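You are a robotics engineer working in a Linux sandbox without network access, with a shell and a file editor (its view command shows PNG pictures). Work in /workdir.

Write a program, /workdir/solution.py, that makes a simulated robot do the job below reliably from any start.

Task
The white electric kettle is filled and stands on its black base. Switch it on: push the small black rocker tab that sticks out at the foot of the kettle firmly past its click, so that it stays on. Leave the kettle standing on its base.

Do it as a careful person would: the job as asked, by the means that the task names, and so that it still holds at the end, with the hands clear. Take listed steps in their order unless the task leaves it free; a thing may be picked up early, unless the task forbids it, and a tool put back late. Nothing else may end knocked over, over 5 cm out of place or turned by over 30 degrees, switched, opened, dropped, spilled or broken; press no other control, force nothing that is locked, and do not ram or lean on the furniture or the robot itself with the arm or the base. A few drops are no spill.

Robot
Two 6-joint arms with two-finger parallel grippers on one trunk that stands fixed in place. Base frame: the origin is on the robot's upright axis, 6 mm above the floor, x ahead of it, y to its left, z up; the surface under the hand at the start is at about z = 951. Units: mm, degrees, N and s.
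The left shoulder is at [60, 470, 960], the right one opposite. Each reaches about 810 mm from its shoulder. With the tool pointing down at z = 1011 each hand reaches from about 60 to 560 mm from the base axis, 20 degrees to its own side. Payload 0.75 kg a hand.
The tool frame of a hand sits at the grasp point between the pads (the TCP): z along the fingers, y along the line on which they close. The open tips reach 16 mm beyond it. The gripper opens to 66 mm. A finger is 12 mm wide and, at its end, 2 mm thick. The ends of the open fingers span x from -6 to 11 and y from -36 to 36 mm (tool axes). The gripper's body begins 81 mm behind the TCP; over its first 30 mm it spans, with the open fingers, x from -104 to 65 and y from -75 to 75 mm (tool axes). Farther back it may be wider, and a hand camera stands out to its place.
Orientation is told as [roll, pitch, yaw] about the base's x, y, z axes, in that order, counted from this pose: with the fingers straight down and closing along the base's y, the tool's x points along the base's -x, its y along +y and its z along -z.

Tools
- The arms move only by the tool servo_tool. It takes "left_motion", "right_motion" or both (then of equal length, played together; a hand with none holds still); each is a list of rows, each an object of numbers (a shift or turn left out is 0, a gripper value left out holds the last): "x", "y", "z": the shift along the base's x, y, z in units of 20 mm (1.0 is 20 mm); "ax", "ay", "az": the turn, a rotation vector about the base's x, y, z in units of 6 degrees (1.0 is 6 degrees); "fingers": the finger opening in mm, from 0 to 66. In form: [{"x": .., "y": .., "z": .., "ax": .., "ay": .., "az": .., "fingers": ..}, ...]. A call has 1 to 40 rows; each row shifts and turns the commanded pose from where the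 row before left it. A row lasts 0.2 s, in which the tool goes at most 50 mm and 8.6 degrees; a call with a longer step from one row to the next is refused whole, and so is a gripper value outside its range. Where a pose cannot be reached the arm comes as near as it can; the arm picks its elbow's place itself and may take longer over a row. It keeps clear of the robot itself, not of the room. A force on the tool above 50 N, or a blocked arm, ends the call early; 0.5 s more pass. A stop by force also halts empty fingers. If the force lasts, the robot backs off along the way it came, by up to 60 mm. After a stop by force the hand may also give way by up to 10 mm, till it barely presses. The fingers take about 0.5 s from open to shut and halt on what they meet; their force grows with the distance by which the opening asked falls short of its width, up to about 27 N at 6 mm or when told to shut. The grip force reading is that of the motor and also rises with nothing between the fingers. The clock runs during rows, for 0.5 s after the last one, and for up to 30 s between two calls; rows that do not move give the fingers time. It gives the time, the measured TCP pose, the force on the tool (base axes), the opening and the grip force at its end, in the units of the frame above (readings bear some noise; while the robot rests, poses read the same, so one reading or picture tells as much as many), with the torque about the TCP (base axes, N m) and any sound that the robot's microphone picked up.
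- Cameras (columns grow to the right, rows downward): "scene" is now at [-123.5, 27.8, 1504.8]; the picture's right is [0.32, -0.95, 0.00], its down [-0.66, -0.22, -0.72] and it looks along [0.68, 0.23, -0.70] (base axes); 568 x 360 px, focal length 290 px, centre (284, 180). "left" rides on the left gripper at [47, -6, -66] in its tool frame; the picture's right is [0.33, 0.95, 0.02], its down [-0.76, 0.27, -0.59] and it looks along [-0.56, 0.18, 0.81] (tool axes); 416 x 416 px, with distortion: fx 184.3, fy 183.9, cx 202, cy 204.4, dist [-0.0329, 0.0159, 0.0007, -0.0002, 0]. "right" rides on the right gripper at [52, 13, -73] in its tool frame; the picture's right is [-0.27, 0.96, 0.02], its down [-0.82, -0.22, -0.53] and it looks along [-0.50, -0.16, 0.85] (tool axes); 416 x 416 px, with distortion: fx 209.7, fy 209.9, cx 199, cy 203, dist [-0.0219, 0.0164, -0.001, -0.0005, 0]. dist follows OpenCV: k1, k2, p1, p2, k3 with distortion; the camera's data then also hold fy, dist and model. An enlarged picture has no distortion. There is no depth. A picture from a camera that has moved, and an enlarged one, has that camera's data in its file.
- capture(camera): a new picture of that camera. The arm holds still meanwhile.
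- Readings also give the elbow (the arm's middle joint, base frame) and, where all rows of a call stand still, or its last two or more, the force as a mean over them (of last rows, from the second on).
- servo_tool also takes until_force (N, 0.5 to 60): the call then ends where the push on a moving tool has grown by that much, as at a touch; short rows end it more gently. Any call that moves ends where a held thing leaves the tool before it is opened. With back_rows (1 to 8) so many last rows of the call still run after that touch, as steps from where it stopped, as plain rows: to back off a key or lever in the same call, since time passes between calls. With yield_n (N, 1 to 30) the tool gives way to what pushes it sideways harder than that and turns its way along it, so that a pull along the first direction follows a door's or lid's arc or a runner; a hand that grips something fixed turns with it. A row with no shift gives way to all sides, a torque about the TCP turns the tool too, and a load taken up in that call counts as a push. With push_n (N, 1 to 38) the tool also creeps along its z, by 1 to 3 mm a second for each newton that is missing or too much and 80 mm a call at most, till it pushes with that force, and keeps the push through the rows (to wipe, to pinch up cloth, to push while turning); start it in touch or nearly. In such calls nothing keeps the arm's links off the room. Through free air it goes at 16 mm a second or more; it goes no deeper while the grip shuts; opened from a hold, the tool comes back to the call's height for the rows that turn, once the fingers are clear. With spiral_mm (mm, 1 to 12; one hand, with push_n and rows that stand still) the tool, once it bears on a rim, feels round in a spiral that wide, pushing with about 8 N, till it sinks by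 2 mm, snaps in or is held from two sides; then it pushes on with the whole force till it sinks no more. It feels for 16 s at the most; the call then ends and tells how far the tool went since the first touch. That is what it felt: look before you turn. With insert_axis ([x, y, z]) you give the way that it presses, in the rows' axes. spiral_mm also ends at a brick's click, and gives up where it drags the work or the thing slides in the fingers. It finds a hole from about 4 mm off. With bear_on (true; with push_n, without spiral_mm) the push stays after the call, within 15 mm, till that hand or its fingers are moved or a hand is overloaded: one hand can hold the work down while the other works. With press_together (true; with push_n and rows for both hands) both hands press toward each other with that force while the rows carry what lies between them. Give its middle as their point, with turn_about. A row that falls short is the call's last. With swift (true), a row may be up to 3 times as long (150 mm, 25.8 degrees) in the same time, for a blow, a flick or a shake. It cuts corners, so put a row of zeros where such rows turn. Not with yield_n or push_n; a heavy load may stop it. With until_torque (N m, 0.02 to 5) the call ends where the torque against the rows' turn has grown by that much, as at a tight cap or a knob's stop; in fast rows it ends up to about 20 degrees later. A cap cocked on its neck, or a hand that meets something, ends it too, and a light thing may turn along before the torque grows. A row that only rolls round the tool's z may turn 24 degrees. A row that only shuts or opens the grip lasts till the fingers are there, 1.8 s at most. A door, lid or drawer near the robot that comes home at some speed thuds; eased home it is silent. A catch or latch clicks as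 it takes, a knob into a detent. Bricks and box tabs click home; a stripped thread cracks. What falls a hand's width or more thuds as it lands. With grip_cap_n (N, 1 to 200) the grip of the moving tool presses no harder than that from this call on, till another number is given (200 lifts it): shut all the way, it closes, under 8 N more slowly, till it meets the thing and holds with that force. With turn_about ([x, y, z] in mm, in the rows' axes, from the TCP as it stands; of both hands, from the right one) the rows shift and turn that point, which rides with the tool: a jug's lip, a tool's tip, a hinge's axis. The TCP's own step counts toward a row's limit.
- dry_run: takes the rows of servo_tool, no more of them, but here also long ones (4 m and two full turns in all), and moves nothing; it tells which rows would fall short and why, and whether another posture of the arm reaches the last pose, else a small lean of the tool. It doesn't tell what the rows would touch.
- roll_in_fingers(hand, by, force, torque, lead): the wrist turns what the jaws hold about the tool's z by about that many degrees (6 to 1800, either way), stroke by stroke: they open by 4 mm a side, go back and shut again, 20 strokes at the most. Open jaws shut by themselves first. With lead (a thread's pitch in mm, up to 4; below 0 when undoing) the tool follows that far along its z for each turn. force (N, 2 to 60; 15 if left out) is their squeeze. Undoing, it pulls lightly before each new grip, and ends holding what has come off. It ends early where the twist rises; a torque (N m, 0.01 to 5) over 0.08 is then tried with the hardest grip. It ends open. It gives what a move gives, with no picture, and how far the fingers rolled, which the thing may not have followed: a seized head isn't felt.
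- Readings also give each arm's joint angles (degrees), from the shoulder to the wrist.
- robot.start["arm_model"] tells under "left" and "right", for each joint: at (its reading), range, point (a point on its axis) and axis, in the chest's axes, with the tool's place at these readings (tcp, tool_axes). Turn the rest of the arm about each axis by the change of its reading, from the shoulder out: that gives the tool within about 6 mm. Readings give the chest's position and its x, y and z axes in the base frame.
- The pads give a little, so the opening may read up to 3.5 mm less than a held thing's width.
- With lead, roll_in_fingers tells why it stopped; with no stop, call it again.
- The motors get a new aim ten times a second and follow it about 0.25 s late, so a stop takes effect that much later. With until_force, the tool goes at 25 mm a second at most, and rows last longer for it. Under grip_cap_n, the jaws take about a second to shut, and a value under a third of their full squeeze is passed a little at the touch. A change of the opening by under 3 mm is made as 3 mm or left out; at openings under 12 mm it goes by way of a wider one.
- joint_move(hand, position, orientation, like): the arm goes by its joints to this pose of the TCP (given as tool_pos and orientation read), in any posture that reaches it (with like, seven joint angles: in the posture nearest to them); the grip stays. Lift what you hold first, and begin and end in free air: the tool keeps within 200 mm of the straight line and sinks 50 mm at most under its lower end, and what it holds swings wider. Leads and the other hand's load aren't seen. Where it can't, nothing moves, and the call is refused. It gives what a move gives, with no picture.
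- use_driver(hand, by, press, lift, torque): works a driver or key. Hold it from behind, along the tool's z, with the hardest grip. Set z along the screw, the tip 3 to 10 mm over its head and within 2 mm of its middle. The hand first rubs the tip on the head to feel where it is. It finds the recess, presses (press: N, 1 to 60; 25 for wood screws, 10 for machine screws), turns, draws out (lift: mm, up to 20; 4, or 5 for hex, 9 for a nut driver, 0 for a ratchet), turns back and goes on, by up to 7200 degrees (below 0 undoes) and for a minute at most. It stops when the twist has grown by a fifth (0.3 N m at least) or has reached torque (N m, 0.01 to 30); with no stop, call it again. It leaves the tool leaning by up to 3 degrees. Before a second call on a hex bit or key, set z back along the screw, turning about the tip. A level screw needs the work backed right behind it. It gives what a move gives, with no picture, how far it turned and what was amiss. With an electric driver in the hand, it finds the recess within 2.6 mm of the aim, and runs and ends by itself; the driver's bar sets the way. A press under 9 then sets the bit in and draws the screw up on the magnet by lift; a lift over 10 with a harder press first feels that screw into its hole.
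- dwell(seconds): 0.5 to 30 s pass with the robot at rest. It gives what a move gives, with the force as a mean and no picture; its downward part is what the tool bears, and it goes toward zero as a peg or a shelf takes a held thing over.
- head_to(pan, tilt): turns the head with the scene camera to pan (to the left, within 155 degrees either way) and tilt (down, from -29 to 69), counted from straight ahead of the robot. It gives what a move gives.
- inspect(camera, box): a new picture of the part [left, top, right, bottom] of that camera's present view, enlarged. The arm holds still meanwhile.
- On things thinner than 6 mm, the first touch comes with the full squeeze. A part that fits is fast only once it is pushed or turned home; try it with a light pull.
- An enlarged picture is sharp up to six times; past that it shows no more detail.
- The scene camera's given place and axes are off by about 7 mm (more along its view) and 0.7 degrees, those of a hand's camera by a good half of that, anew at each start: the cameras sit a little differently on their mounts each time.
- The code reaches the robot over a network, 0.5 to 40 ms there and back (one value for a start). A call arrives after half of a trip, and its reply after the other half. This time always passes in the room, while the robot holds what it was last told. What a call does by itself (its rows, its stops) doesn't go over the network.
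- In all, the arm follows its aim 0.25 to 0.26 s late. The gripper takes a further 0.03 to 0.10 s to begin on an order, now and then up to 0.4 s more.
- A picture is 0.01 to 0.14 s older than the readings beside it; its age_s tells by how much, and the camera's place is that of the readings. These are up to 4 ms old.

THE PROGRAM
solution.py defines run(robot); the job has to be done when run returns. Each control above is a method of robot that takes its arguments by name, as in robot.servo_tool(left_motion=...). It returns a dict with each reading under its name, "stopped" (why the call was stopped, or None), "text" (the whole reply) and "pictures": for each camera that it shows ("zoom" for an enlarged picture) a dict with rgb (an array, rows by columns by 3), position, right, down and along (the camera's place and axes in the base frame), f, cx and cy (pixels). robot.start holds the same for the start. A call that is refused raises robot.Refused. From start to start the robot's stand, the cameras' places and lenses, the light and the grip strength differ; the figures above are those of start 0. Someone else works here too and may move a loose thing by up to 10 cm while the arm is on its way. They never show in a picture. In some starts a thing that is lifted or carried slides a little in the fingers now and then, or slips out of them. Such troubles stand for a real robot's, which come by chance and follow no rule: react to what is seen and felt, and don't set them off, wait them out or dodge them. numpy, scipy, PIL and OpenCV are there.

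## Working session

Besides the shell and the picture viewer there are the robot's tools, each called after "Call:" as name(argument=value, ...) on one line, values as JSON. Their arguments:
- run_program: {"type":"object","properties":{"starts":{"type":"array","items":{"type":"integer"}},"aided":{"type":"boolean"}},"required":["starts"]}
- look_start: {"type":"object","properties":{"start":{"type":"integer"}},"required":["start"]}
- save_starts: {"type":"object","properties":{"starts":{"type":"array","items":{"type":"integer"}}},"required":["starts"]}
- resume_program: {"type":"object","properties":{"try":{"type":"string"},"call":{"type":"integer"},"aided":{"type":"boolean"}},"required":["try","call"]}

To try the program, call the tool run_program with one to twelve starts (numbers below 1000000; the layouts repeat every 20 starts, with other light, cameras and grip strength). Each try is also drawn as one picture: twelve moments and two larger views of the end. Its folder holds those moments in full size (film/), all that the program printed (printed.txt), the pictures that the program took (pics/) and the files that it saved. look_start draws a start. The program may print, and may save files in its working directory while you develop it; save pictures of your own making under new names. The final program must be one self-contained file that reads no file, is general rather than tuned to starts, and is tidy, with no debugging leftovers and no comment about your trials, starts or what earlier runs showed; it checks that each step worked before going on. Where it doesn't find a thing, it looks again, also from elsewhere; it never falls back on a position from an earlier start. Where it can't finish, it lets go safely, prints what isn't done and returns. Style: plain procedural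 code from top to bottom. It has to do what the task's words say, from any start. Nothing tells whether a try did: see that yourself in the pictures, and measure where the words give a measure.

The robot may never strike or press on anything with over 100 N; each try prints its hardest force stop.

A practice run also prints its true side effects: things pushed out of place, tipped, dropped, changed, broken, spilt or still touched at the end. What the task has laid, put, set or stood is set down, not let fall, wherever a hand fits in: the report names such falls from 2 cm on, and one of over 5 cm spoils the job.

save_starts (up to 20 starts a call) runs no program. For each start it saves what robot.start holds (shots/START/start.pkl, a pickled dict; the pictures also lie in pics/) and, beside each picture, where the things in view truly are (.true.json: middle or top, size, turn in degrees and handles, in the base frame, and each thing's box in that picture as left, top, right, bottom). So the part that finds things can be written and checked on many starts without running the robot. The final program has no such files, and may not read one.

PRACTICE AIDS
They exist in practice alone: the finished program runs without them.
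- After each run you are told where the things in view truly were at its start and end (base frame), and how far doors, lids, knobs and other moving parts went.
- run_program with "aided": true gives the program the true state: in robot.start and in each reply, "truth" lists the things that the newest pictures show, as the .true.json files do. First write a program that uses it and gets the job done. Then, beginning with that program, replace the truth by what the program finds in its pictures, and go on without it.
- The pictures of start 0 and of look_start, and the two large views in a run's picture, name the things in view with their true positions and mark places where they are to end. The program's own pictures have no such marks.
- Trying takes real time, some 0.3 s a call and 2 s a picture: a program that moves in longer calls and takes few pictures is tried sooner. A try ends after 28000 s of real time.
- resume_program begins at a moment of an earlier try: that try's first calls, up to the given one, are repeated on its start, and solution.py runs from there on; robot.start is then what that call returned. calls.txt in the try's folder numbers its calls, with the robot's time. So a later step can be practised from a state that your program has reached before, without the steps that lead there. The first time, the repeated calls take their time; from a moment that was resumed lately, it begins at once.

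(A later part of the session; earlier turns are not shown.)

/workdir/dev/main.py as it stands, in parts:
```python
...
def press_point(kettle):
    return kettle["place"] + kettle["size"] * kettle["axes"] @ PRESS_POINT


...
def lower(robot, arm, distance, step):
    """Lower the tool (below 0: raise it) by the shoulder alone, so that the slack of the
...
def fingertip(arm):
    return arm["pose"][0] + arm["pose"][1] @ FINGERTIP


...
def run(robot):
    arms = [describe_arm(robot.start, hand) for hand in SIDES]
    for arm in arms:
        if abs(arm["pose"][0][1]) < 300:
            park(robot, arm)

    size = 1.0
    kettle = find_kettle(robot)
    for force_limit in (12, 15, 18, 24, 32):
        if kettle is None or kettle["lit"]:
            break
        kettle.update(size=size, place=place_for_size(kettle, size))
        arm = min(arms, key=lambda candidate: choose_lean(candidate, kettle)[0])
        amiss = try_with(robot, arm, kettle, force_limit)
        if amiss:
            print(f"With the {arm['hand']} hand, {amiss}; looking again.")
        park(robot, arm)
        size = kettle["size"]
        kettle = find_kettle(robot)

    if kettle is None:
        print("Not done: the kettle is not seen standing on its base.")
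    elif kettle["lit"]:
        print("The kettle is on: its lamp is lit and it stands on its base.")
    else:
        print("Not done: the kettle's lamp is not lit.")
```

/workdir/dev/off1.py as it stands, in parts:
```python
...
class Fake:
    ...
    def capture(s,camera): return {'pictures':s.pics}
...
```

```bash
cd /workdir && cat runs/007_start17/log.txt | cut -c1-260; cat runs/007_start17/printed.txt; ls runs/007_start17
```

```text
   fit 0 kettle_outline True match 0.98 tab 0.91 lit False
   fit 1 fingers_outline True match 1.00
mv r 7.4 rel  F [-6.5, -13.1, -9.5] q [ 57.7  -4.9  81.8 -20.   51.1] 
   fit 2 kettle_outline True match 0.93 tab 0.78 lit False
  measure_kettle True size 1.074 pp [ 572.5   51.  1022.8] d [ 48.7   9.1 -34.9] rel [245.1  19.5 178.9] skew [ 2.7 -0.3 -1.2]
mv r 12.0 rel [84.3 20.5 72.1] F [-15.0, -15.1, -6.7] q [46.3 21.9 67.5 -2.8 33.4] 
   fit 3 kettle_outline True match 0.91 tab 0.91 lit False
  track_kettle True size 1.074 pp [ 572.1   52.3 1024.2] d [-0.4  1.3  1.3] rel [84.6 21.9 70.8] skew [ 2.2  0.  -1.6]
mv r 14.0 rel [22.5  6.5 42.7] F [-22.3, -21.3, -9.1] q [45.9 38.2 45.9 -2.  38.4] 
   fit 4 kettle_outline True match 0.86 tab 1.00 lit False
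  track_kettle True size 1.074 pp [ 572.3   51.8 1025.3] d [ 0.2 -0.5  1.1] rel [22.4  5.9 41.6] skew [ 2.   0.2 -1.7]
mv r 15.6 rel [22.4  5.9 41.6] F [-10.0, -9.4, -2.9] q [45.9 38.2 45.9 -2.  38.4] 
mv r 17.5 rel [ 2.6  0.7 19.1] F [-24.5, -24.3, -9.2] q [45.8 44.5 38.9 -1.9 39. ] 
   fit 5 kettle_outline True match 0.81 tab 0.91 lit False
  track_kettle True size 1.074 pp [ 573.    51.8 1025.8] d [0.7 0.  0.6] rel [ 3.2  0.4 18.6] skew [ 1.8  0.5 -1.6]
mv r 19.1 rel [1.4 0.  9.3] F [5.9, 6.0, 7.1] q [45.8 45.7 37.9 -1.9 39.6] 
mv r 20.2 rel [1.4 0.  4.6] F [-21.9, -22.1, -7.0] q [45.8 46.  38.  -1.9 39.7] 
mv r 21.3 rel [ 0.9 -0.4  5.2] F [3.1, 2.6, 5.3] q [45.8 46.1 37.9 -1.9 39.5] 
mv r 22.4 rel [ 0.9 -0.3  1.9] F [9.3, 11.7, 8.4] q [45.8 46.1 38.4 -1.9 39.1] 
mv r 23.6 rel [ 0.6 -0.3  1.9] F [-1.5, -0.8, 6.0] q [45.8 46.1 38.4 -1.9 39. ] 
mv r 24.7 rel [ 0.5 -0.3  1.7] F [-22.3, -23.1, -3.3] q [45.8 46.4 37.7 -1.9 39.7] 
mv r 25.8 rel [ 0.3 -0.5  1.8] F [-3.7, -2.6, 5.5] q [45.8 46.5 37.6 -1.9 39.7] 
mv r 26.9 rel [-1.5 -1.   1.3] F [13.3, 15.4, 13.0] q [45.8 46.5 37.9 -1.9 38.6] 
mv r 28.0 rel [-1.6 -0.3  1.3] F [10.1, 11.4, 12.4] q [45.8 46.5 37.9 -2.2 38.6] 
mv r 29.1 rel [-2.  -0.6  1.5] F [11.3, 12.0, 12.9] q [45.8 46.6 38.  -2.2 38.4] 
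mv r 30.2 rel [-1.3 -0.3  1.4] F [-19.8, -20.1, 1.1] q [45.8 46.7 37.6 -2.2 39.1] 
mv r 31.4 rel [-1.5 -0.3  1.3] F [-12.8, -13.9, 4.6] q [45.8 46.7 37.5 -2.2 39.1] 
mv r 32.5 rel [-2.1 -0.6  1.3] F [4.9, 4.4, 14.6] q [45.9 46.9 37.1 -2.2 39.2] 
mv r 33.6 rel [-2.5 -0.7  1.4] F [0.7, -0.2, 12.4] q [45.9 46.9 37.2 -2.2 38.9] 
mv r 34.7 rel [-2.9 -1.   1.1] F [-17.1, -17.0, 5.7] q [45.9 47.1 37.  -2.2 39. ] 
mv r 35.8 rel [-3.1 -1.   1.1] F [-0.8, -1.3, 14.1] q [45.9 47.1 37.  -2.2 38.9] 
mv r 36.9 rel [-4.3 -1.2  1.1] F [-9.4, -10.4, 8.5] q [45.9 47.1 37.4 -2.2 38.1] 
mv r 38.0 rel [-4.5 -1.2  1.3] F [12.2, 12.2, 21.0] q [45.9 47.1 37.3 -2.2 38. ] 
mv r 39.9 rel [-2.2 -0.6  1.6] F [3.1, 2.4, 2.7] q [45.9 47.  37.  -2.2 39.2] 
  press_tab False size 1.074 pp [ 573.    51.8 1025.8] d [0. 0. 0.] rel [-2.2 -0.6  1.6] skew [ 1.8  0.5 -1.6]
mv r 41.8 rel [ 3.5  1.1 25.3] F [11.4, 11.6, -1.6] q [45.9 44.5 37.9 -2.2 39.7] 
mv r 44.1 rel [134.9  35.7 119.3] F [14.7, 14.1, 4.9] q [46.5 10.  76.9 -3.6 33.4] 
mv r 47.9 rel [461.3 172.3 144.7] F [9.9, 8.6, 10.7] q [ 35.7 -15.2  81.4  -0.3 114.5] 
   fit 6 kettle_outline True match 0.99 tab 0.97 lit False
   fit 7 fingers_outline True match 0.98
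mv l 54.9 rel [ 169.6 -112.4  142.4] F [-4.4, 15.1, -8.9] q [ 69.9  12.1  65.9 -48.2  78. ] 
   fit 8 kettle_outline True match 0.95 tab 0.84 lit False
  measure_kettle True size 1.074 pp [ 571.6   38.  1022.5] d [ 0.7 -7.1 -1.1] rel [ 161.6 -123.7  145.7] skew [-1.9 -0.4 -2.1]
mv l 58.3 rel [ 69.3 -53.2  73.1] F [-12.8, 14.4, -6.1] q [ 57.1  23.1  63.9 -45.3  60. ] 
   fit 9 kettle_outline True match 0.97 tab 0.94 lit False
  track_kettle True size 1.074 pp [ 571.5   37.5 1024.2] d [-0.1 -0.5  1.7] rel [ 69.  -53.6  71.4] skew [-1.8 -0.3 -1.9]
mv l 60.3 rel [ 18.9 -15.9  41.4] F [-15.2, 17.1, -6.1] q [ 51.8  33.7  52.1 -42.   57.3] 
   fit 10 kettle_outline True match 0.89 tab 0.91 lit False
  track_kettle True size 1.074 pp [ 571.9   37.8 1024.9] d [0.5 0.3 0.7] rel [ 19.5 -15.8  40.7] skew [-1.8 -0.4 -1.7]
mv l 61.9 rel [ 19.9 -13.6  41.7] F [-2.4, 1.1, 3.2] q [ 51.7  33.7  52.1 -41.8  56.7] 
mv l 63.9 rel [ 0.5 -2.2 18.8] F [-15.6, 17.9, -5.9] q [ 49.9  37.9  48.9 -41.2  55. ] 
   fit 11 kettle_outline True match 0.81 tab 0.88 lit False
  track_kettle True size 1.074 pp [ 571.9   38.  1025.3] d [0.  0.1 0.4] rel [ 0.6 -2.1 18.4] skew [-1.8 -0.4 -1.6]
mv l 65.4 rel [-0.2  1.2  9. ] F [-2.0, 1.3, 3.5] q [ 49.7  38.9  48.6 -40.6  54.5] 
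mv l 66.5 rel [-0.7  1.4  4.5] F [-16.8, 20.3, -6.6] q [ 49.7  39.5  48.3 -40.6  54.9] 
mv l 67.7 rel [-1.3  1.4  4.4] F [4.1, -5.1, 5.9] q [ 49.7  39.5  48.3 -40.9  54.8] 
mv l 68.8 rel [-1.1  1.7  1.5] F [-11.0, 13.6, -3.2] q [ 49.7  39.7  48.4 -40.7  54.8] 
mv l 69.9 rel [-1.1  1.7  1.5] F [-2.2, 0.9, 4.3] q [ 49.7  39.7  48.3 -40.8  54.8] 
mv l 71.0 rel [-1.6  2.   1.2] F [-13.9, 17.9, -2.2] q [ 49.7  39.8  48.3 -41.   54.7] 
mv l 72.1 rel [-2.   1.9  1.3] F [-4.5, 3.9, 5.0] q [ 49.7  39.8  48.3 -41.1  54.7] 
mv l 73.2 rel [-2.   2.1  1.1] F [-8.5, 10.3, 4.4] q [ 49.7  39.9  48.3 -41.2  54.7] 
mv l 74.3 rel [-2.6  2.1  1. ] F [-10.4, 11.3, 4.0] q [ 49.7  39.9  48.3 -41.4  54.6] 
mv l 75.5 rel [-2.8  3.2  0.8] F [-14.2, 16.7, 2.1] q [ 49.7  40.1  48.1 -41.4  54.5] 
mv l 76.6 rel [-3.   3.9  0.8] F [5.6, -6.6, 13.4] q [ 49.7  40.1  48.1 -41.6  54.2] 
mv l 77.7 rel [-2.9  3.8  0.7] F [-6.4, 6.7, 7.1] q [ 49.7  40.1  48.2 -41.6  54.2] 
mv l 78.8 rel [-3.1  4.2  0.8] F [-14.1, 15.2, 3.8] q [ 49.7  40.5  47.4 -41.3  54.7] 
mv l 79.9 rel [-3.3  4.9  0.7] F [-11.6, 14.0, 6.7] q [ 49.7  40.7  47.1 -41.3  54.7] 
mv l 81.0 rel [-3.4  5.   0.7] F [-5.3, 4.7, 11.2] q [ 49.7  40.7  47.1 -41.4  54.7] 
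mv l 82.1 rel [-4.2  6.7  0.6] F [10.8, -14.9, 19.5] q [ 49.7  40.8  47.3 -41.9  54.1] 
mv l 83.8 rel [-2.   3.7  1.2] F [-3.2, 3.4, -2.0] q [ 49.7  40.3  47.5 -41.   54.9] 
  press_tab False size 1.074 pp [ 571.9   38.  1025.3] d [0. 0. 0.] rel [-2.   3.7  1.2] skew [-1.8 -0.4 -1.6]
mv l 85.7 rel [-0.4 -3.  34.4] F [2.4, -2.1, -7.1] q [ 49.6  37.1  47.8 -40.3  55.4] 
mv l 88.0 rel [107.1 -91.2 120.4] F [10.4, -17.5, 6.4] q [ 61.9  13.7  69.6 -47.3  64.1] 
mv l 91.2 rel [ 136.1 -406.4  147.7] F [8.5, -8.1, 9.0] q [ 35.9 -15.4  81.1  -0.5 114.8] 
   fit 12 kettle_outline True match 0.99 tab 0.97 lit False
mv l 96.1 rel [ 136.8 -407.8  147.2] F [6.9, -6.4, 7.1] q [ 35.7 -15.7  81.5  -0.2 114.9] 
   fit 13 fingers_outline True match 1.00
mv l 99.1 rel [ 152.  -130.6  151.9] F [-6.0, 15.2, -9.0] q [ 67.7   9.6  66.8 -44.7  76.1] 
   fit 14 kettle_outline True match 0.95 tab 0.88 lit False
  measure_kettle True size 1.073 pp [ 571.4   38.  1023.3] d [ 0.3 -7.   0. ] rel [ 151.6 -130.3  153.9] skew [-2.  -0.5 -2. ]
mv l 102.6 rel [ 68.6 -51.8  73.6] F [-11.8, 16.6, -6.0] q [ 56.8  23.2  63.4 -44.5  59.9] 
   fit 15 kettle_outline True match 0.98 tab 0.94 lit False
  track_kettle True size 1.073 pp [ 571.3   37.3 1024.2] d [-0.1 -0.7  1. ] rel [ 68.1 -52.4  72.6] skew [-1.9 -0.3 -2. ]
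mv l 104.6 rel [ 19.7 -15.2  40.9] F [-14.8, 18.3, -5.4] q [ 51.8  33.6  52.2 -41.6  57.1] 
   fit 16 kettle_outline True match 0.87 tab 0.81 lit False
  track_kettle True size 1.073 pp [ 571.8   37.8 1025.2] d [0.5 0.5 0.9] rel [ 20.4 -15.   39.9] skew [-1.8 -0.4 -1.7]
mv l 106.2 rel [ 20.2 -14.6  39.9] F [-6.7, 6.6, 0.2] q [ 51.7  33.7  52.2 -41.6  57. ] 
mv l 108.1 rel [ 1.6 -2.3 20.6] F [-16.3, 18.3, -6.5] q [ 50.   37.9  48.5 -40.8  55.5] 
   fit 17 kettle_outline True match 0.79 tab 0.84 lit False
  track_kettle True size 1.073 pp [ 571.2   37.7 1025.5] d [-0.6 -0.1  0.3] rel [ 1.1 -2.1 20.3] skew [-1.7 -0.5 -1.5]
mv l 109.7 rel [0.3 0.4 7.5] F [-15.0, 17.9, -5.4] q [ 49.9  39.   48.6 -40.8  54.9] 
mv l 110.8 rel [0.2 0.8 6.3] F [-10.4, 11.7, -1.8] q [ 49.9  39.1  48.6 -40.8  55. ] 
mv l 111.9 rel [-0.1  1.2  4.9] F [-8.1, 6.3, 1.0] q [ 49.8  39.3  48.6 -40.8  54.8] 
mv l 113.0 rel [-0.3  1.6  3.6] F [-0.1, -1.8, 5.3] q [ 49.8  39.4  48.5 -40.8  54.7] 
mv l 114.1 rel [-0.4  1.9  1.1] F [-15.8, 18.0, -4.2] q [ 49.8  39.6  48.6 -40.8  54.7] 
mv l 115.2 rel [-0.8  2.1  1.1] F [-1.0, 0.4, 6.3] q [ 49.8  39.7  48.5 -41.   54.7] 
mv l 116.3 rel [-1.6  1.7  0.8] F [-14.6, 18.9, -2.9] q [ 49.8  39.7  48.5 -41.2  54.9] 
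mv l 117.5 rel [-1.9  1.6  0.7] F [-9.0, 7.4, 4.4] q [ 49.8  39.8  48.4 -41.3  54.9] 
mv l 118.6 rel [-1.5  2.1  0.6] F [-14.6, 16.7, 0.9] q [ 49.8  39.8  48.4 -41.2  54.8] 
mv l 119.7 rel [-2.3  1.9  0.8] F [-9.1, 9.6, 5.1] q [ 49.7  39.8  48.3 -41.2  54.8] 
mv l 120.8 rel [-2.9  2.1  0.8] F [-9.5, 9.9, 6.8] q [ 49.7  39.9  48.3 -41.4  54.7] 
mv l 121.9 rel [-3.2  2.8  0.8] F [-8.0, 9.7, 7.6] q [ 49.7  40.   48.2 -41.6  54.5] 
mv l 123.0 rel [-3.   3.8  0.8] F [-12.6, 14.5, 5.4] q [ 49.7  40.1  48.2 -41.5  54.3] 
mv l 124.1 rel [-2.8  4.4  0.5] F [5.7, -7.7, 15.1] q [ 49.7  40.1  48.2 -41.5  54.2] 
mv l 125.8 rel [-2.9  2.5  1.3] F [10.1, -12.7, 5.5] q [ 49.7  40.   48.  -41.3  54.8] 
  press_tab False size 1.073 pp [ 571.2   37.7 1025.5] d [0. 0. 0.] rel [-2.9  2.5  1.3] skew [-1.7 -0.5 -1.5]
mv l 127.8 rel [-0.8 -2.9 34.3] F [1.5, -0.6, -8.8] q [ 49.7  37.2  47.5 -40.5  55.7] 
mv l 130.1 rel [106.3 -89.6 121.5] F [11.0, -17.1, 6.2] q [ 61.9  14.1  68.9 -47.3  64.3] 
mv l 133.2 rel [ 133.3 -405.2  149. ] F [8.4, -8.0, 8.9] q [ 35.7 -15.   80.4  -0.7 115.1] 
   fit 18 kettle_outline True match 0.98 tab 0.97 lit False
mv l 138.1 rel [ 132.6 -406.4  149.2] F [7.2, -3.7, 6.1] q [ 35.3 -15.   80.4  -0.5 115.3] 
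   fit 19 fingers_outline True match 1.00
mv l 141.1 rel [ 150.  -131.3  155. ] F [-5.1, 14.2, -8.3] q [ 67.7   9.6  66.3 -45.   76.4] 
   fit 20 kettle_outline True match 0.95 tab 0.81 lit False
  measure_kettle True size 1.073 pp [ 571.8   38.6 1024.5] d [ 1.5 -6.4  0.8] rel [ 150.9 -130.8  156. ] skew [-1.9 -0.3 -2.1]
mv l 144.6 rel [ 69.2 -49.8  71.1] F [-11.6, 17.5, -6.2] q [ 56.8  23.3  63.5 -44.6  59.3] 
   fit 21 kettle_outline True match 0.97 tab 0.91 lit False
  track_kettle True size 1.073 pp [ 570.8   37.3 1024.5] d [-0.9 -1.3  0.1] rel [ 67.8 -50.5  71.1] skew [-1.9 -0.3 -2. ]
mv l 146.6 rel [ 18.9 -17.7  41.6] F [-15.6, 16.6, -5.7] q [ 51.6  32.7  53.6 -41.6  56.4] 
   fit 22 kettle_outline True match 0.88 tab 0.91 lit False
  track_kettle True size 1.073 pp [ 571.    37.9 1025.5] d [0.2 0.6 1. ] rel [ 19.4 -17.3  40.7] skew [-1.8 -0.4 -1.8]
mv l 148.2 rel [ 19.4 -17.1  40.4] F [-13.6, 18.6, -5.8] q [ 51.6  32.8  53.5 -41.6  56.4] 
mv l 150.1 rel [ 0.3 -2.6 18.8] F [-16.8, 18.1, -4.5] q [ 49.8  37.6  49.2 -40.8  54.9] 
   fit 23 kettle_outline True match 0.78 tab 0.88 lit False
  track_kettle True size 1.073 pp [ 571.7   37.8 1025.8] d [ 0.7 -0.1  0.3] rel [ 0.9 -3.  18.5] skew [-1.7 -0.5 -1.6]
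mv l 151.7 rel [ 0.1 -0.1  7. ] F [-14.2, 16.7, -3.7] q [ 49.8  38.9  48.9 -40.9  54.8] 
mv l 152.8 rel [-0.4  0.2  5.5] F [-0.7, 0.3, 4.3] q [ 49.8  39.1  48.8 -41.2  54.8] 
mv l 153.9 rel [0.5 1.  5.1] F [0.3, -0.9, 4.7] q [ 49.8  39.1  48.8 -40.8  54.6] 
mv l 155.0 rel [0.3 1.7 4.1] F [1.1, -3.0, 5.9] q [ 49.8  39.1  48.9 -40.8  54.4] 
mv l 156.1 rel [-0.8  1.3  0.9] F [-3.9, 4.3, 2.8] q [ 49.8  39.5  48.8 -41.1  54.6] 
mv l 157.2 rel [-1.   2.1  0.6] F [8.5, -10.0, 9.8] q [ 49.8  39.5  49.  -41.5  54.2] 
mv l 158.4 rel [-0.9  2.   0.6] F [-11.6, 14.1, 0.2] q [ 49.8  39.5  49.  -41.5  54.2] 
mv l 159.5 rel [-0.5  2.5  0.6] F [-13.8, 18.4, -1.6] q [ 49.8  39.8  48.3 -40.9  54.6] 
mv l 160.6 rel [-0.6  2.6  0.7] F [2.6, -3.3, 9.7] q [ 49.8  39.8  48.3 -41.   54.6] 
mv l 161.7 rel [-1.7  4.   0.2] F [8.4, -11.8, 14.1] q [ 49.8  39.9  48.6 -41.7  54. ] 
mv l 162.8 rel [-1.9  3.5  0.2] F [-4.3, 5.1, 7.8] q [ 49.8  39.8  48.6 -41.7  54.1] 
mv l 163.9 rel [-1.9  3.5  0.2] F [3.0, -6.1, 12.0] q [ 49.8  39.8  48.6 -41.7  54.1] 
mv l 165.0 rel [-2.4  2.9 -0. ] F [-12.1, 15.8, 4.5] q [ 49.8  40.   48.5 -41.8  54.3] 
mv l 166.1 rel [-2.4  2.9 -0. ] F [-8.6, 10.4, 7.7] q [ 49.8  40.   48.5 -41.8  54.3] 
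mv l 167.2 rel [-2.9  2.9 -0.1] F [-3.2, 3.4, 11.9] q [ 49.8  40.   48.5 -42.   54.3] 
mv l 168.4 rel [-3.1  3.7  0.1] F [4.7, -5.3, 16.2] q [ 49.8  40.1  48.4 -42.2  54.1] 
mv l 169.5 rel [-3.6  4.9 -0. ] F [-12.0, 14.5, 7.9] q [ 49.8  40.6  47.5 -41.9  54.6] 
mv l 170.6 rel [-3.6  4.9 -0. ] F [-1.4, 0.5, 16.1] q [ 49.8  40.6  47.5 -41.9  54.6] 
mv l 171.7 rel [-3.7  5.3 -0.1] F [-6.9, 9.1, 14.5] q [ 49.8  40.6  47.5 -42.1  54.4] 
mv l 172.8 rel [-3.7  5.7 -0.3] F [6.5, -10.2, 21.7] q [ 49.8  40.6  47.5 -42.1  54.2] 
mv l 174.7 rel [-1.3  4.7  0.7] F [14.8, -20.3, 8.1] q [ 49.8  40.3  47.5 -41.1  54.7] 
  press_tab False size 1.073 pp [ 571.7   37.8 1025.8] d [0. 0. 0.] rel [-1.3  4.7  0.7] skew [-1.7 -0.5 -1.6]
mv l 176.6 rel [ 1.8 -2.3 36.4] F [10.4, -14.4, -0.9] q [ 49.8  36.7  48.1 -40.3  55.1] 
mv l 178.9 rel [108.3 -89.9 119.9] F [11.2, -17.7, 5.9] q [ 61.9  13.7  69.5 -46.9  63.7] 
mv l 182.3 rel [ 132.3 -404.9  151. ] F [8.5, -7.8, 10.4] q [ 35.3 -14.7  79.6  -0.4 115.5] 
   fit 24 kettle_outline True match 0.98 tab 0.97 lit False
mv l 187.3 rel [ 132.2 -405.6  150.7] F [5.7, -2.3, 2.1] q [ 35.1 -14.7  79.7  -0.3 115.5] 
   fit 25 fingers_outline True match 1.00
mv l 190.3 rel [ 153.7 -129.5  151.4] F [-5.9, 15.7, -8.1] q [ 68.    9.8  66.4 -44.8  76.3] 
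   fit 26 kettle_outline True match 0.94 tab 0.75 lit False
  measure_kettle True size 1.073 pp [ 571.3   38.3 1023.6] d [ 1.4 -6.7 -0.3] rel [ 153.6 -128.8  153.6] skew [-2.  -0.4 -2. ]
mv l 193.8 rel [ 68.5 -51.6  74.3] F [-10.5, 14.3, -5.2] q [ 56.9  23.2  63.2 -44.5  60.1] 
   fit 27 kettle_outline True match 0.97 tab 0.88 lit False
  track_kettle True size 1.073 pp [ 571.    37.8 1024.4] d [-0.3 -0.5  0.8] rel [ 68.  -51.8  73.5] skew [-1.9 -0.3 -1.9]
mv l 195.8 rel [ 20.  -16.6  40.3] F [-15.0, 18.2, -6.4] q [ 51.8  33.1  53.3 -41.9  56.7] 
   fit 28 kettle_outline True match 0.87 tab 0.81 lit False
  track_kettle True size 1.073 pp [ 571.5   37.8 1024.9] d [0.5 0.  0.6] rel [ 20.4 -16.8  39.8] skew [-1.9 -0.4 -1.7]
mv l 197.4 rel [ 20.  -15.4  40.3] F [-15.3, 18.9, -7.2] q [ 51.7  33.1  53.2 -41.8  56.3] 
mv l 199.3 rel [-1.3 -2.7 19.5] F [-16.7, 17.3, -5.4] q [ 49.7  37.8  48.9 -40.9  55.1] 
   fit 29 kettle_outline True match 0.77 tab 0.84 lit False
  track_kettle True size 1.073 pp [ 571.7   37.8 1025.3] d [0.3 0.  0.4] rel [-1.  -2.8 19.1] skew [-1.7 -0.4 -1.6]
mv l 200.9 rel [-0.6 -0.4  9.7] F [-6.8, 6.2, 0.9] q [ 49.7  38.7  48.7 -40.8  54.7] 
mv l 202.1 rel [-0.4  0.7  6.4] F [-3.1, 4.9, 0.8] q [ 49.7  39.2  48.5 -40.5  54.8] 
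mv l 203.2 rel [-0.7  0.9  4.7] F [3.9, -4.3, 6.3] q [ 49.7  39.2  48.8 -40.7  54.6] 
mv l 204.3 rel [-0.5  0.9  3.6] F [-0.8, -0.1, 2.9] q [ 49.7  39.2  49.  -40.7  54.4] 
mv l 205.4 rel [-0.8  0.7  1.3] F [-16.1, 19.5, -4.2] q [ 49.7  39.4  49.  -40.8  54.5] 
mv l 206.5 rel [-1.3  0.7  1.3] F [-1.4, 0.5, 5.5] q [ 49.7  39.4  48.9 -41.   54.5] 
mv l 207.6 rel [-1.1  1.6  1.1] F [-15.6, 18.2, -1.8] q [ 49.7  39.6  48.7 -40.9  54.5] 
mv l 208.7 rel [-1.2  1.8  1.1] F [-8.2, 9.7, 2.9] q [ 49.7  39.6  48.6 -40.9  54.5] 
mv l 209.8 rel [-1.7  2.   1.1] F [1.0, -3.5, 9.3] q [ 49.7  39.6  48.8 -41.2  54.2] 
mv l 211.0 rel [-2.   2.5  1. ] F [5.2, -6.2, 12.1] q [ 49.7  39.6  48.8 -41.4  54. ] 
mv l 212.1 rel [-2.5  2.5  0.7] F [-9.4, 10.6, 4.8] q [ 49.7  40.1  48.  -41.1  54.8] 
mv l 213.2 rel [-2.8  3.2  0.7] F [6.0, -8.6, 14.0] q [ 49.7  40.2  47.9 -41.3  54.7] 
mv l 214.3 rel [-3.2  3.9  0.7] F [7.4, -9.6, 14.3] q [ 49.7  40.2  48.  -41.5  54.3] 
mv l 215.4 rel [-3.9  4.3  0.6] F [11.3, -14.2, 18.0] q [ 49.7  40.2  48.2 -42.   54. ] 
mv l 216.5 rel [-3.9  4.2  0.5] F [-4.5, 5.6, 8.6] q [ 49.7  40.2  48.3 -42.   54. ] 
mv l 217.6 rel [-4.3  4.2  0.5] F [-11.9, 14.8, 8.2] q [ 49.7  40.4  47.9 -42.   54.3] 
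mv l 218.7 rel [-4.4  4.2  0.5] F [-2.6, 1.6, 13.5] q [ 49.7  40.4  47.9 -42.   54.3] 
mv l 219.8 rel [-4.2  4.4  0.3] F [-4.6, 3.3, 13.8] q [ 49.7  40.4  47.9 -41.9  54.2] 
mv l 221.0 rel [-4.1  5.3  0.3] F [-12.7, 15.1, 9.3] q [ 49.7  40.5  47.7 -41.9  54.2] 
mv l 222.1 rel [-4.2  5.4  0.3] F [-0.4, -0.7, 17.7] q [ 49.7  40.6  47.6 -42.   54.2] 
mv l 223.2 rel [-4.5  5.8  0.2] F [-13.3, 15.6, 10.6] q [ 49.6  40.7  47.4 -41.9  54.1] 
mv l 224.3 rel [-4.8  6.2  0.1] F [-13.8, 16.4, 12.1] q [ 49.6  40.9  47.1 -41.9  54.3] 
mv l 225.4 rel [-5.5  6.1  0.4] F [1.1, -1.7, 20.2] q [ 49.6  40.9  47.1 -42.1  54.3] 
mv l 226.5 rel [-5.9  6.3  0.3] F [5.7, -7.3, 24.2] q [ 49.6  40.9  47.2 -42.3  54.2] 
mv l 227.6 rel [-5.4  6.4 -9.1] F [-12.8, 16.2, 10.6] q [ 49.7  41.5  47.6 -42.3  54.1]  heard: click
mv l 228.8 rel [-5.5  6.5 -9.2] F [1.5, -1.6, 20.7] q [ 49.7  41.5  47.5 -42.3  54.1] 
mv l 231.1 rel [-3.3  3.  -8.5] F [-8.1, 10.9, -6.5] q [ 49.5  41.2  47.  -40.3  55.6] 
  press_tab True size 1.073 pp [ 571.7   37.8 1025.3] d [0. 0. 0.] rel [-3.3  3.  -8.5] skew [-1.7 -0.4 -1.6]
mv l 233.0 rel [-1.1 -1.  32. ] F [0.9, 0.7, -7.0] q [ 49.6  37.7  47.1 -40.   55.4] 
mv l 235.3 rel [104.6 -87.9 118.2] F [11.6, -16.5, 6.2] q [ 61.4  14.4  68.9 -46.8  63.7] 
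mv l 238.4 rel [ 131.9 -404.6  153.8] F [8.9, -8.8, 9.6] q [ 35.4 -14.5  78.9  -0.6 115.9] 
   fit 30 kettle_outline True match 0.91 tab 0.44 lit True
With the right hand, no click was heard; looking again.
With the left hand, no click was heard; looking again.
With the left hand, no click was heard; looking again.
With the left hand, no click was heard; looking again.
The kettle is on: its lamp is lit and it stands on its base.
calls.txt
film
film.png
fits.pkl
log.txt
pics
printed.txt
solution.py
```

```bash
cd /workdir && sed -n 318,386p dev/main.py; for s in 0 4; do echo == $s; grep -A30 "fit 5" runs/007_start$s/log.txt | cut -c1-150; done; tail -15 runs/007_start17/calls.txt | cut -c1-200
```

```text
                if 350 < x < 950 and abs(y) < 450 and 720 < z < 1150:
                    guesses += turned_guesses(picture, place, 20)
    places = []
    for place, _ in search(picture, kettle_outline, guesses, 26, 1.0):
        pixel = project(picture, place)
        if all(np.linalg.norm(pixel - project(picture, other)) > 25 for other in places):
            places.append(place)
        if len(places) == 3:
            break
    return places


def inspect_place(robot, picture, place):
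    """Fit the kettle in an enlarged picture of a place; None if it isn't there."""
    middle = place + UP * LID_HEIGHT / 2
    pixel = project(picture, middle)
    half = 175 * picture["f"] / ((middle - picture["position"]) @ picture["along"])
    box = np.clip([pixel - half, pixel + half], 0, picture["rgb"].shape[1::-1])
    zoom = robot.inspect(camera="scene", box=box.astype(int).ravel().tolist())["pictures"]["zoom"]
    guesses = []
    for factor in np.geomspace(0.83, 1.2, 11):
        guesses += turned_guesses(zoom, zoom["position"] + factor * (place - zoom["position"]), 8)
    poses = search(zoom, kettle_outline, guesses, 30, 2.5)[:3]
    pose = best_fit(zoom, kettle_outline, poses, upright(poses[0][1]), 2.0, 8) if poses else None
    if pose is None:
        return None
    return {"head": zoom["position"], "head_eye": eye_in(zoom, pose), "axes": upright(pose[1]),
            "lit": lamp_is_lit(zoom, pose)}


def find_kettle(robot):
    """Look round with the head till the kettle is found; None if it is nowhere."""
    for pan, tilt in ((0, 34), (18, 38), (-18, 38), (0, 24), (40, 34), (-40, 34)):
        robot.head_to(pan=pan, tilt=tilt)
        robot.dwell(seconds=0.5)
        picture = robot.capture(camera="scene")["pictures"]["scene"]
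        for place in likely_places(picture):
            kettle = inspect_place(robot, picture, place)
            if kettle:
                return kettle
    return None


def place_for_size(kettle, size):
    """Where on the head's line of sight a kettle of this size would stand."""
    return kettle["head"] - size * kettle["axes"] @ kettle["head_eye"]


def press_point(kettle):
    return kettle["place"] + kettle["size"] * kettle["axes"] @ PRESS_POINT


# ---------------------------------------------------------------- moving an arm

def read_pose(reply, hand):
    turn = Rotation.from_euler("xyz", reply[hand + "_orientation"], degrees=True).as_matrix()
    return np.array(reply[hand + "_tool_pos"], float), turn @ FINGERS_DOWN


def describe_arm(start, hand):
    """What is kept about an arm: its measures, its pose as read and as commanded (aim),
    how far it trails the aim, and the errors of its camera's place and orientation."""
    model = start["arm_model"][hand]
    chain = np.array([model["point"][1], model["point"][3], model["point"][5], model["tcp"]])
    return {"hand": hand, "shoulder": chain[0] + start["chest position"],
            "links": np.linalg.norm(np.diff(chain, axis=0), axis=1),
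            "pose": read_pose(start, hand), "aim": read_pose(start, hand), "trail": np.zeros(3),
            "opening": start[hand + "_gripper_width"], "mount": np.zeros(3), "skew": np.eye(3)}

== 0
   fit 5 kettle_outline True match 0.96 tab 1.00 lit False
  track_kettle True size 1.065 pp [571.5  25.2 997.8] d [0.  0.1 1. ] rel [ 0.4  0.8 18.5] skew [2.3 1.  1.2]
mv r 19.1 rel [-1.3  0.6  9.6] F [3.0, 4.6, 6.7] q [44.5 42.3 47.2 -2.9 37.5] 
mv r 20.2 rel [-0.9  1.1  4. ] F [-9.0, -7.3, 0.2] q [44.5 42.9 46.8 -3.  38.2] 
mv r 21.3 rel [-1.7  1.4  4. ] F [-4.6, -5.1, 3.1] q [44.5 42.9 46.9 -3.2 37.9] 
mv r 22.5 rel [-1.7  1.5  1.2] F [-15.9, -15.3, -2.2] q [44.5 43.1 46.9 -3.2 38. ] 
mv r 23.6 rel [-1.8  1.4  1. ] F [-18.1, -17.2, -1.8] q [44.5 43.1 46.9 -3.2 38. ] 
mv r 24.7 rel [-2.4  1.1 -4.8] F [-10.0, -9.5, -0.2] q [44.5 43.7 46.9 -3.2 37.8]  heard: click
mv r 26.1 rel [-2.6  1.1 -5.7] F [1.3, 1.9, 6.6] q [44.5 43.8 46.8 -3.2 37.8] 
mv r 27.2 rel [-2.   1.  -5.1] F [-18.0, -17.5, -5.5] q [44.5 43.8 46.5 -3.  38.4] 
  press_tab True size 1.065 pp [571.5  25.2 997.8] d [0. 0. 0.] rel [-2.   1.  -5.1] skew [2.3 1.  1.2]
mv r 29.1 rel [-1.3  2.4 21.2] F [2.4, 1.9, -7.9] q [44.4 41.8 46.2 -3.2 38.5] 
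mv r 31.4 rel [133.3  23.2 114. ] F [14.6, 13.4, 3.4] q [45.2  8.8 82.3 -4.8 33.7] 
mv r 35.0 rel [455.1 119.7 173.9] F [9.2, 7.1, 6.9] q [ 35.7 -15.   80.9  -0.4 114.8] 
   fit 6 kettle_outline True match 0.90 tab 0.44 lit True
== 4
   fit 5 kettle_outline True match 0.83 tab 0.94 lit False
  track_kettle True size 0.923 pp [ 531.9 -134.7  882. ] d [ 0.8 -0.8  0.8] rel [-1.7 -1.  18.2] skew [ 3.7  1.2 -2.8]
mv r 19.0 rel [-1.3 -1.1  6.4] F [-8.3, -8.2, 4.4] q [ 38.9  24.8  99.5 -50.6  12.7] 
mv r 20.1 rel [-1.1 -1.   4.9] F [-9.3, -8.7, 3.0] q [ 38.9  24.9  99.5 -50.6  12.7] 
mv r 21.2 rel [-1.2 -0.7  3.5] F [-8.0, -6.9, 3.0] q [ 38.9  25.1  99.5 -51.2  12.7] 
mv r 22.3 rel [-1.  -0.5  0.6] F [-10.7, -10.2, 3.1] q [ 38.9  25.4  99.4 -50.7  12.9] 
mv r 23.4 rel [-1.1  0.1 -1.9] F [-6.7, -7.0, 5.0] q [ 38.9  25.8  99.4 -51.9  12.9]  heard: click
mv r 24.7 rel [-1.4  0.4 -4.3] F [-3.2, -1.9, 5.6] q [ 38.9  26.1  99.4 -53.2  12.9] 
mv r 25.8 rel [ 0.1 -0.2 -5.8] F [-3.9, -2.4, -0.2] q [ 38.9  26.   99.4 -50.6  12.9] 
  press_tab True size 0.923 pp [ 531.9 -134.7  882. ] d [0. 0. 0.] rel [ 0.1 -0.2 -5.8] skew [ 3.7  1.2 -2.8]
mv r 27.7 rel [-4.6 -0.3 35.9] F [8.3, 7.6, -6.0] q [ 38.9  22.   99.4 -51.1  13.2] 
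mv r 30.0 rel [129.8  -0.7 120.3] F [11.1, 9.1, -2.8] q [ 45.1  -7.7 122.4 -47.1  20.6] 
mv r 33.1 rel [337.   56.7 293.9] F [-8.5, -5.1, -13.5] q [ 35.1 -16.9  81.7  -0.1 114.5] 
   fit 6 kettle_outline True match 0.90 tab 0.44 lit True
177 222.1 s servo_tool
178 223.2 s servo_tool
179 224.3 s servo_tool
180 225.4 s servo_tool
181 226.5 s servo_tool
182 227.6 s servo_tool
183 228.8 s servo_tool
184 231.1 s servo_tool
185 233.0 s servo_tool
186 235.3 s servo_tool
187 238.4 s servo_tool
188 239.4 s head_to
189 240.4 s dwell
190 240.4 s capture
191 241.7 s inspect
```

```bash
cd /workdir && cat shots/17/pics/000_scene.true.json | head -c 2500; echo; ls dev runs
```

```text
{"time_s": 0.0, "things": [{"name": "kettle switch", "centre": [578.0, 46.0, 1019.0], "handles": [[573.0, 44.0, 1023.0]], "moves": "turns", "axis": [0.49, -0.87, 0.0], "pivot": [615.0, 67.0, 1019.0], "now": 0.0, "shut_open": [0.0, 14.0], "box": [302, 173, 315, 184]}, {"name": "dish brush", "centre": [308.0, -533.0, 1001.0], "size": [280.0, 56.0, 45.0], "yaw": -84.0, "tilt": 0, "foot_top_z": [978.0, 1023.0], "handles": [[300.0, -461.0, 993.0]], "box": [505, 284, 568, 299]}]}
dev:
cal.pkl
cal0.py
cal1.pkl
cal1.py
cal2.py
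kin.py
main.py
off1.py
shim.py
sysid.py
vis.py

runs:
002_start0
003_start0
003_start4
006_start0
006_start13
006_start15
006_start18
006_start2
006_start4
006_start6
006_start9
007_start0
007_start17
007_start4
```

```bash
cd /workdir && cat > solution.py <<'EOF'
import numpy as np
def run(robot):
    s=robot.start
    h='left' if s['left_tool_pos'][0]>400 else 'right'
    z0=s[h+'_tool_pos'][2]
    n=0
    for i in range(30):
        r=robot.servo_tool(**{h+'_motion':[{'z':-0.1},{'z':-0.1},{}]})
        n+=1
        tr=[(x['now'],x['centre']) for x in r.get('truth',[]) if x['name']=='kettle switch']
        print(i,r[h+'_tool_pos'],r[h+'_contact_force'],r[h+'_moment'],r['stopped'],tr)
        if r[h+'_tool_pos'][2]<z0-5 or r['stopped']: break
    robot.capture(camera=h)
    robot.servo_tool(**{h+'_motion':[{'z':0.4}]*(n//2+6)})
EOF
```

```text
(no output)
```

Call:
resume_program(try="007_start17", call=183, aided=true)

```text
start 17: the program ran to its end; ended at 235 s after 6 calls; force stops 0; side effects: the hand isn't clear of kettle switch; picture: runs/008_start17/film.png
truly, at the start (base frame, mm): kettle switch middle [578.0, 46.0, 1019.0], turned to 0.0 degrees (shut 0.0, open 14.0); dish brush middle [308.0, -533.0, 1001.0], turned -84.0 degrees
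truly, at the end (base frame, mm): kettle switch middle [578.0, 48.0, 1009.0], turned to 14.0 degrees (shut 0.0, open 14.0); kettle middle [680.0, 72.0, 1100.0], turned -91.0 degrees; kettle base middle [682.0, 104.0, 990.0], turned -91.0 degrees; tea towel middle [412.0, 14.0, 981.0], its own corners [[287.0, -163.0, 979.0], [292.0, -162.0, 981.0], [291.0, -154.0, 982.0], [291.0, -149.0, 985.0]], 26% lying open; kettle lid middle [681.0, 102.0, 1208.0], turned to -0.0 degrees (shut 0.0, open 82.0); kettle base cord middle [867.0, 10.0, 1001.0]; dish brush middle [308.0, -533.0, 1001.0], turned -84.0 degrees; food waste caddy middle [718.0, -248.0, 1087.0], turned -125.0 degrees; kettle base plug middle [915.0, -57.0, 1128.0], turned -91.0 degrees; food waste caddy lid middle [717.0, -248.0, 1204.0], turned to -0.0 degrees (shut 0.0, open 108.0); food waste caddy handle middle [796.0, -303.0, 1156.0], turned to -94.0 degrees (shut -94.0, open 94.0)
truly, parts that move: kettle switch turns from 0 (shut) to 14 (open) degrees: 0 at the start, 0 to 14 on the way, 14 at the end; kettle lid turns from 0 (shut) to 82 (open) degrees: -0 at the start, -0 to -0 on the way, -0 at the end; food waste caddy lid turns from 0 (shut) to 108 (open) degrees: -0 at the start, -0 to -0 on the way, -0 at the end; food waste caddy handle turns from -94 (shut) to 94 (open) degrees: -94 at the start, -94 to -94 on the way, -94 at the end
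0 [571.9, 35.4, 1032.3] [-15.6, 18.7, 13.6] [-0.11, -0.44, -0.22] None [(14.0, [579.0, 47.0, 1009.0])]
1 [572.2, 35.0, 1032.1] [9.0, -15.3, 30.6] [0.21, 0.24, 0.37] None [(14.0, [579.0, 47.0, 1008.0])]
2 [571.6, 34.3, 1029.8] [6.9, -11.9, 28.6] [0.23, 0.18, 0.35] None [(14.0, [579.0, 46.0, 1006.0])]
3 [570.9, 32.7, 1025.8] [2.4, -6.1, 25.1] [0.37, -0.04, 0.32] None [(14.0, [579.0, 44.0, 1002.0])]
```

```bash
cd /workdir && cat > dev/probe.py <<'EOF'

def press_tab(robot, arm, kettle, force_limit):
    top = press_point(kettle)[2]; h=arm['hand']
    reply = lower(robot, arm, max(fingertip(arm)[2] - top - 6, 0), 4)
    rec=[]; pushed=0; clicked=False; zc=None; k=0
    def note(r): rec.append((pushed,fingertip(arm)[2]-top,"click" in r["text"],*r[h+'_contact_force'],*r[h+'_moment'],*arm['pose'][0],*arm['shoulder']))
    note(reply)
    while pushed<110:
        reply = lower(robot, arm, 3, 2); pushed+=3; note(reply)
        z=fingertip(arm)[2]-top
        if reply['stopped']: break
        if "click" in reply["text"]: clicked=True
        if not clicked and z<-7: break
        if clicked and z<-11*kettle['size']-1: break
    lower(robot, arm, -pushed, 5)
    np.save('rec.npy',np.array(rec,float))
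    return clicked
EOF
cat dev/main.py dev/probe.py dev/shim.py > solution.py; sed -i 's/for force_limit in (12, 15, 18, 24, 32)/for force_limit in (12,)/' solution.py
```

```text
(no output)
```

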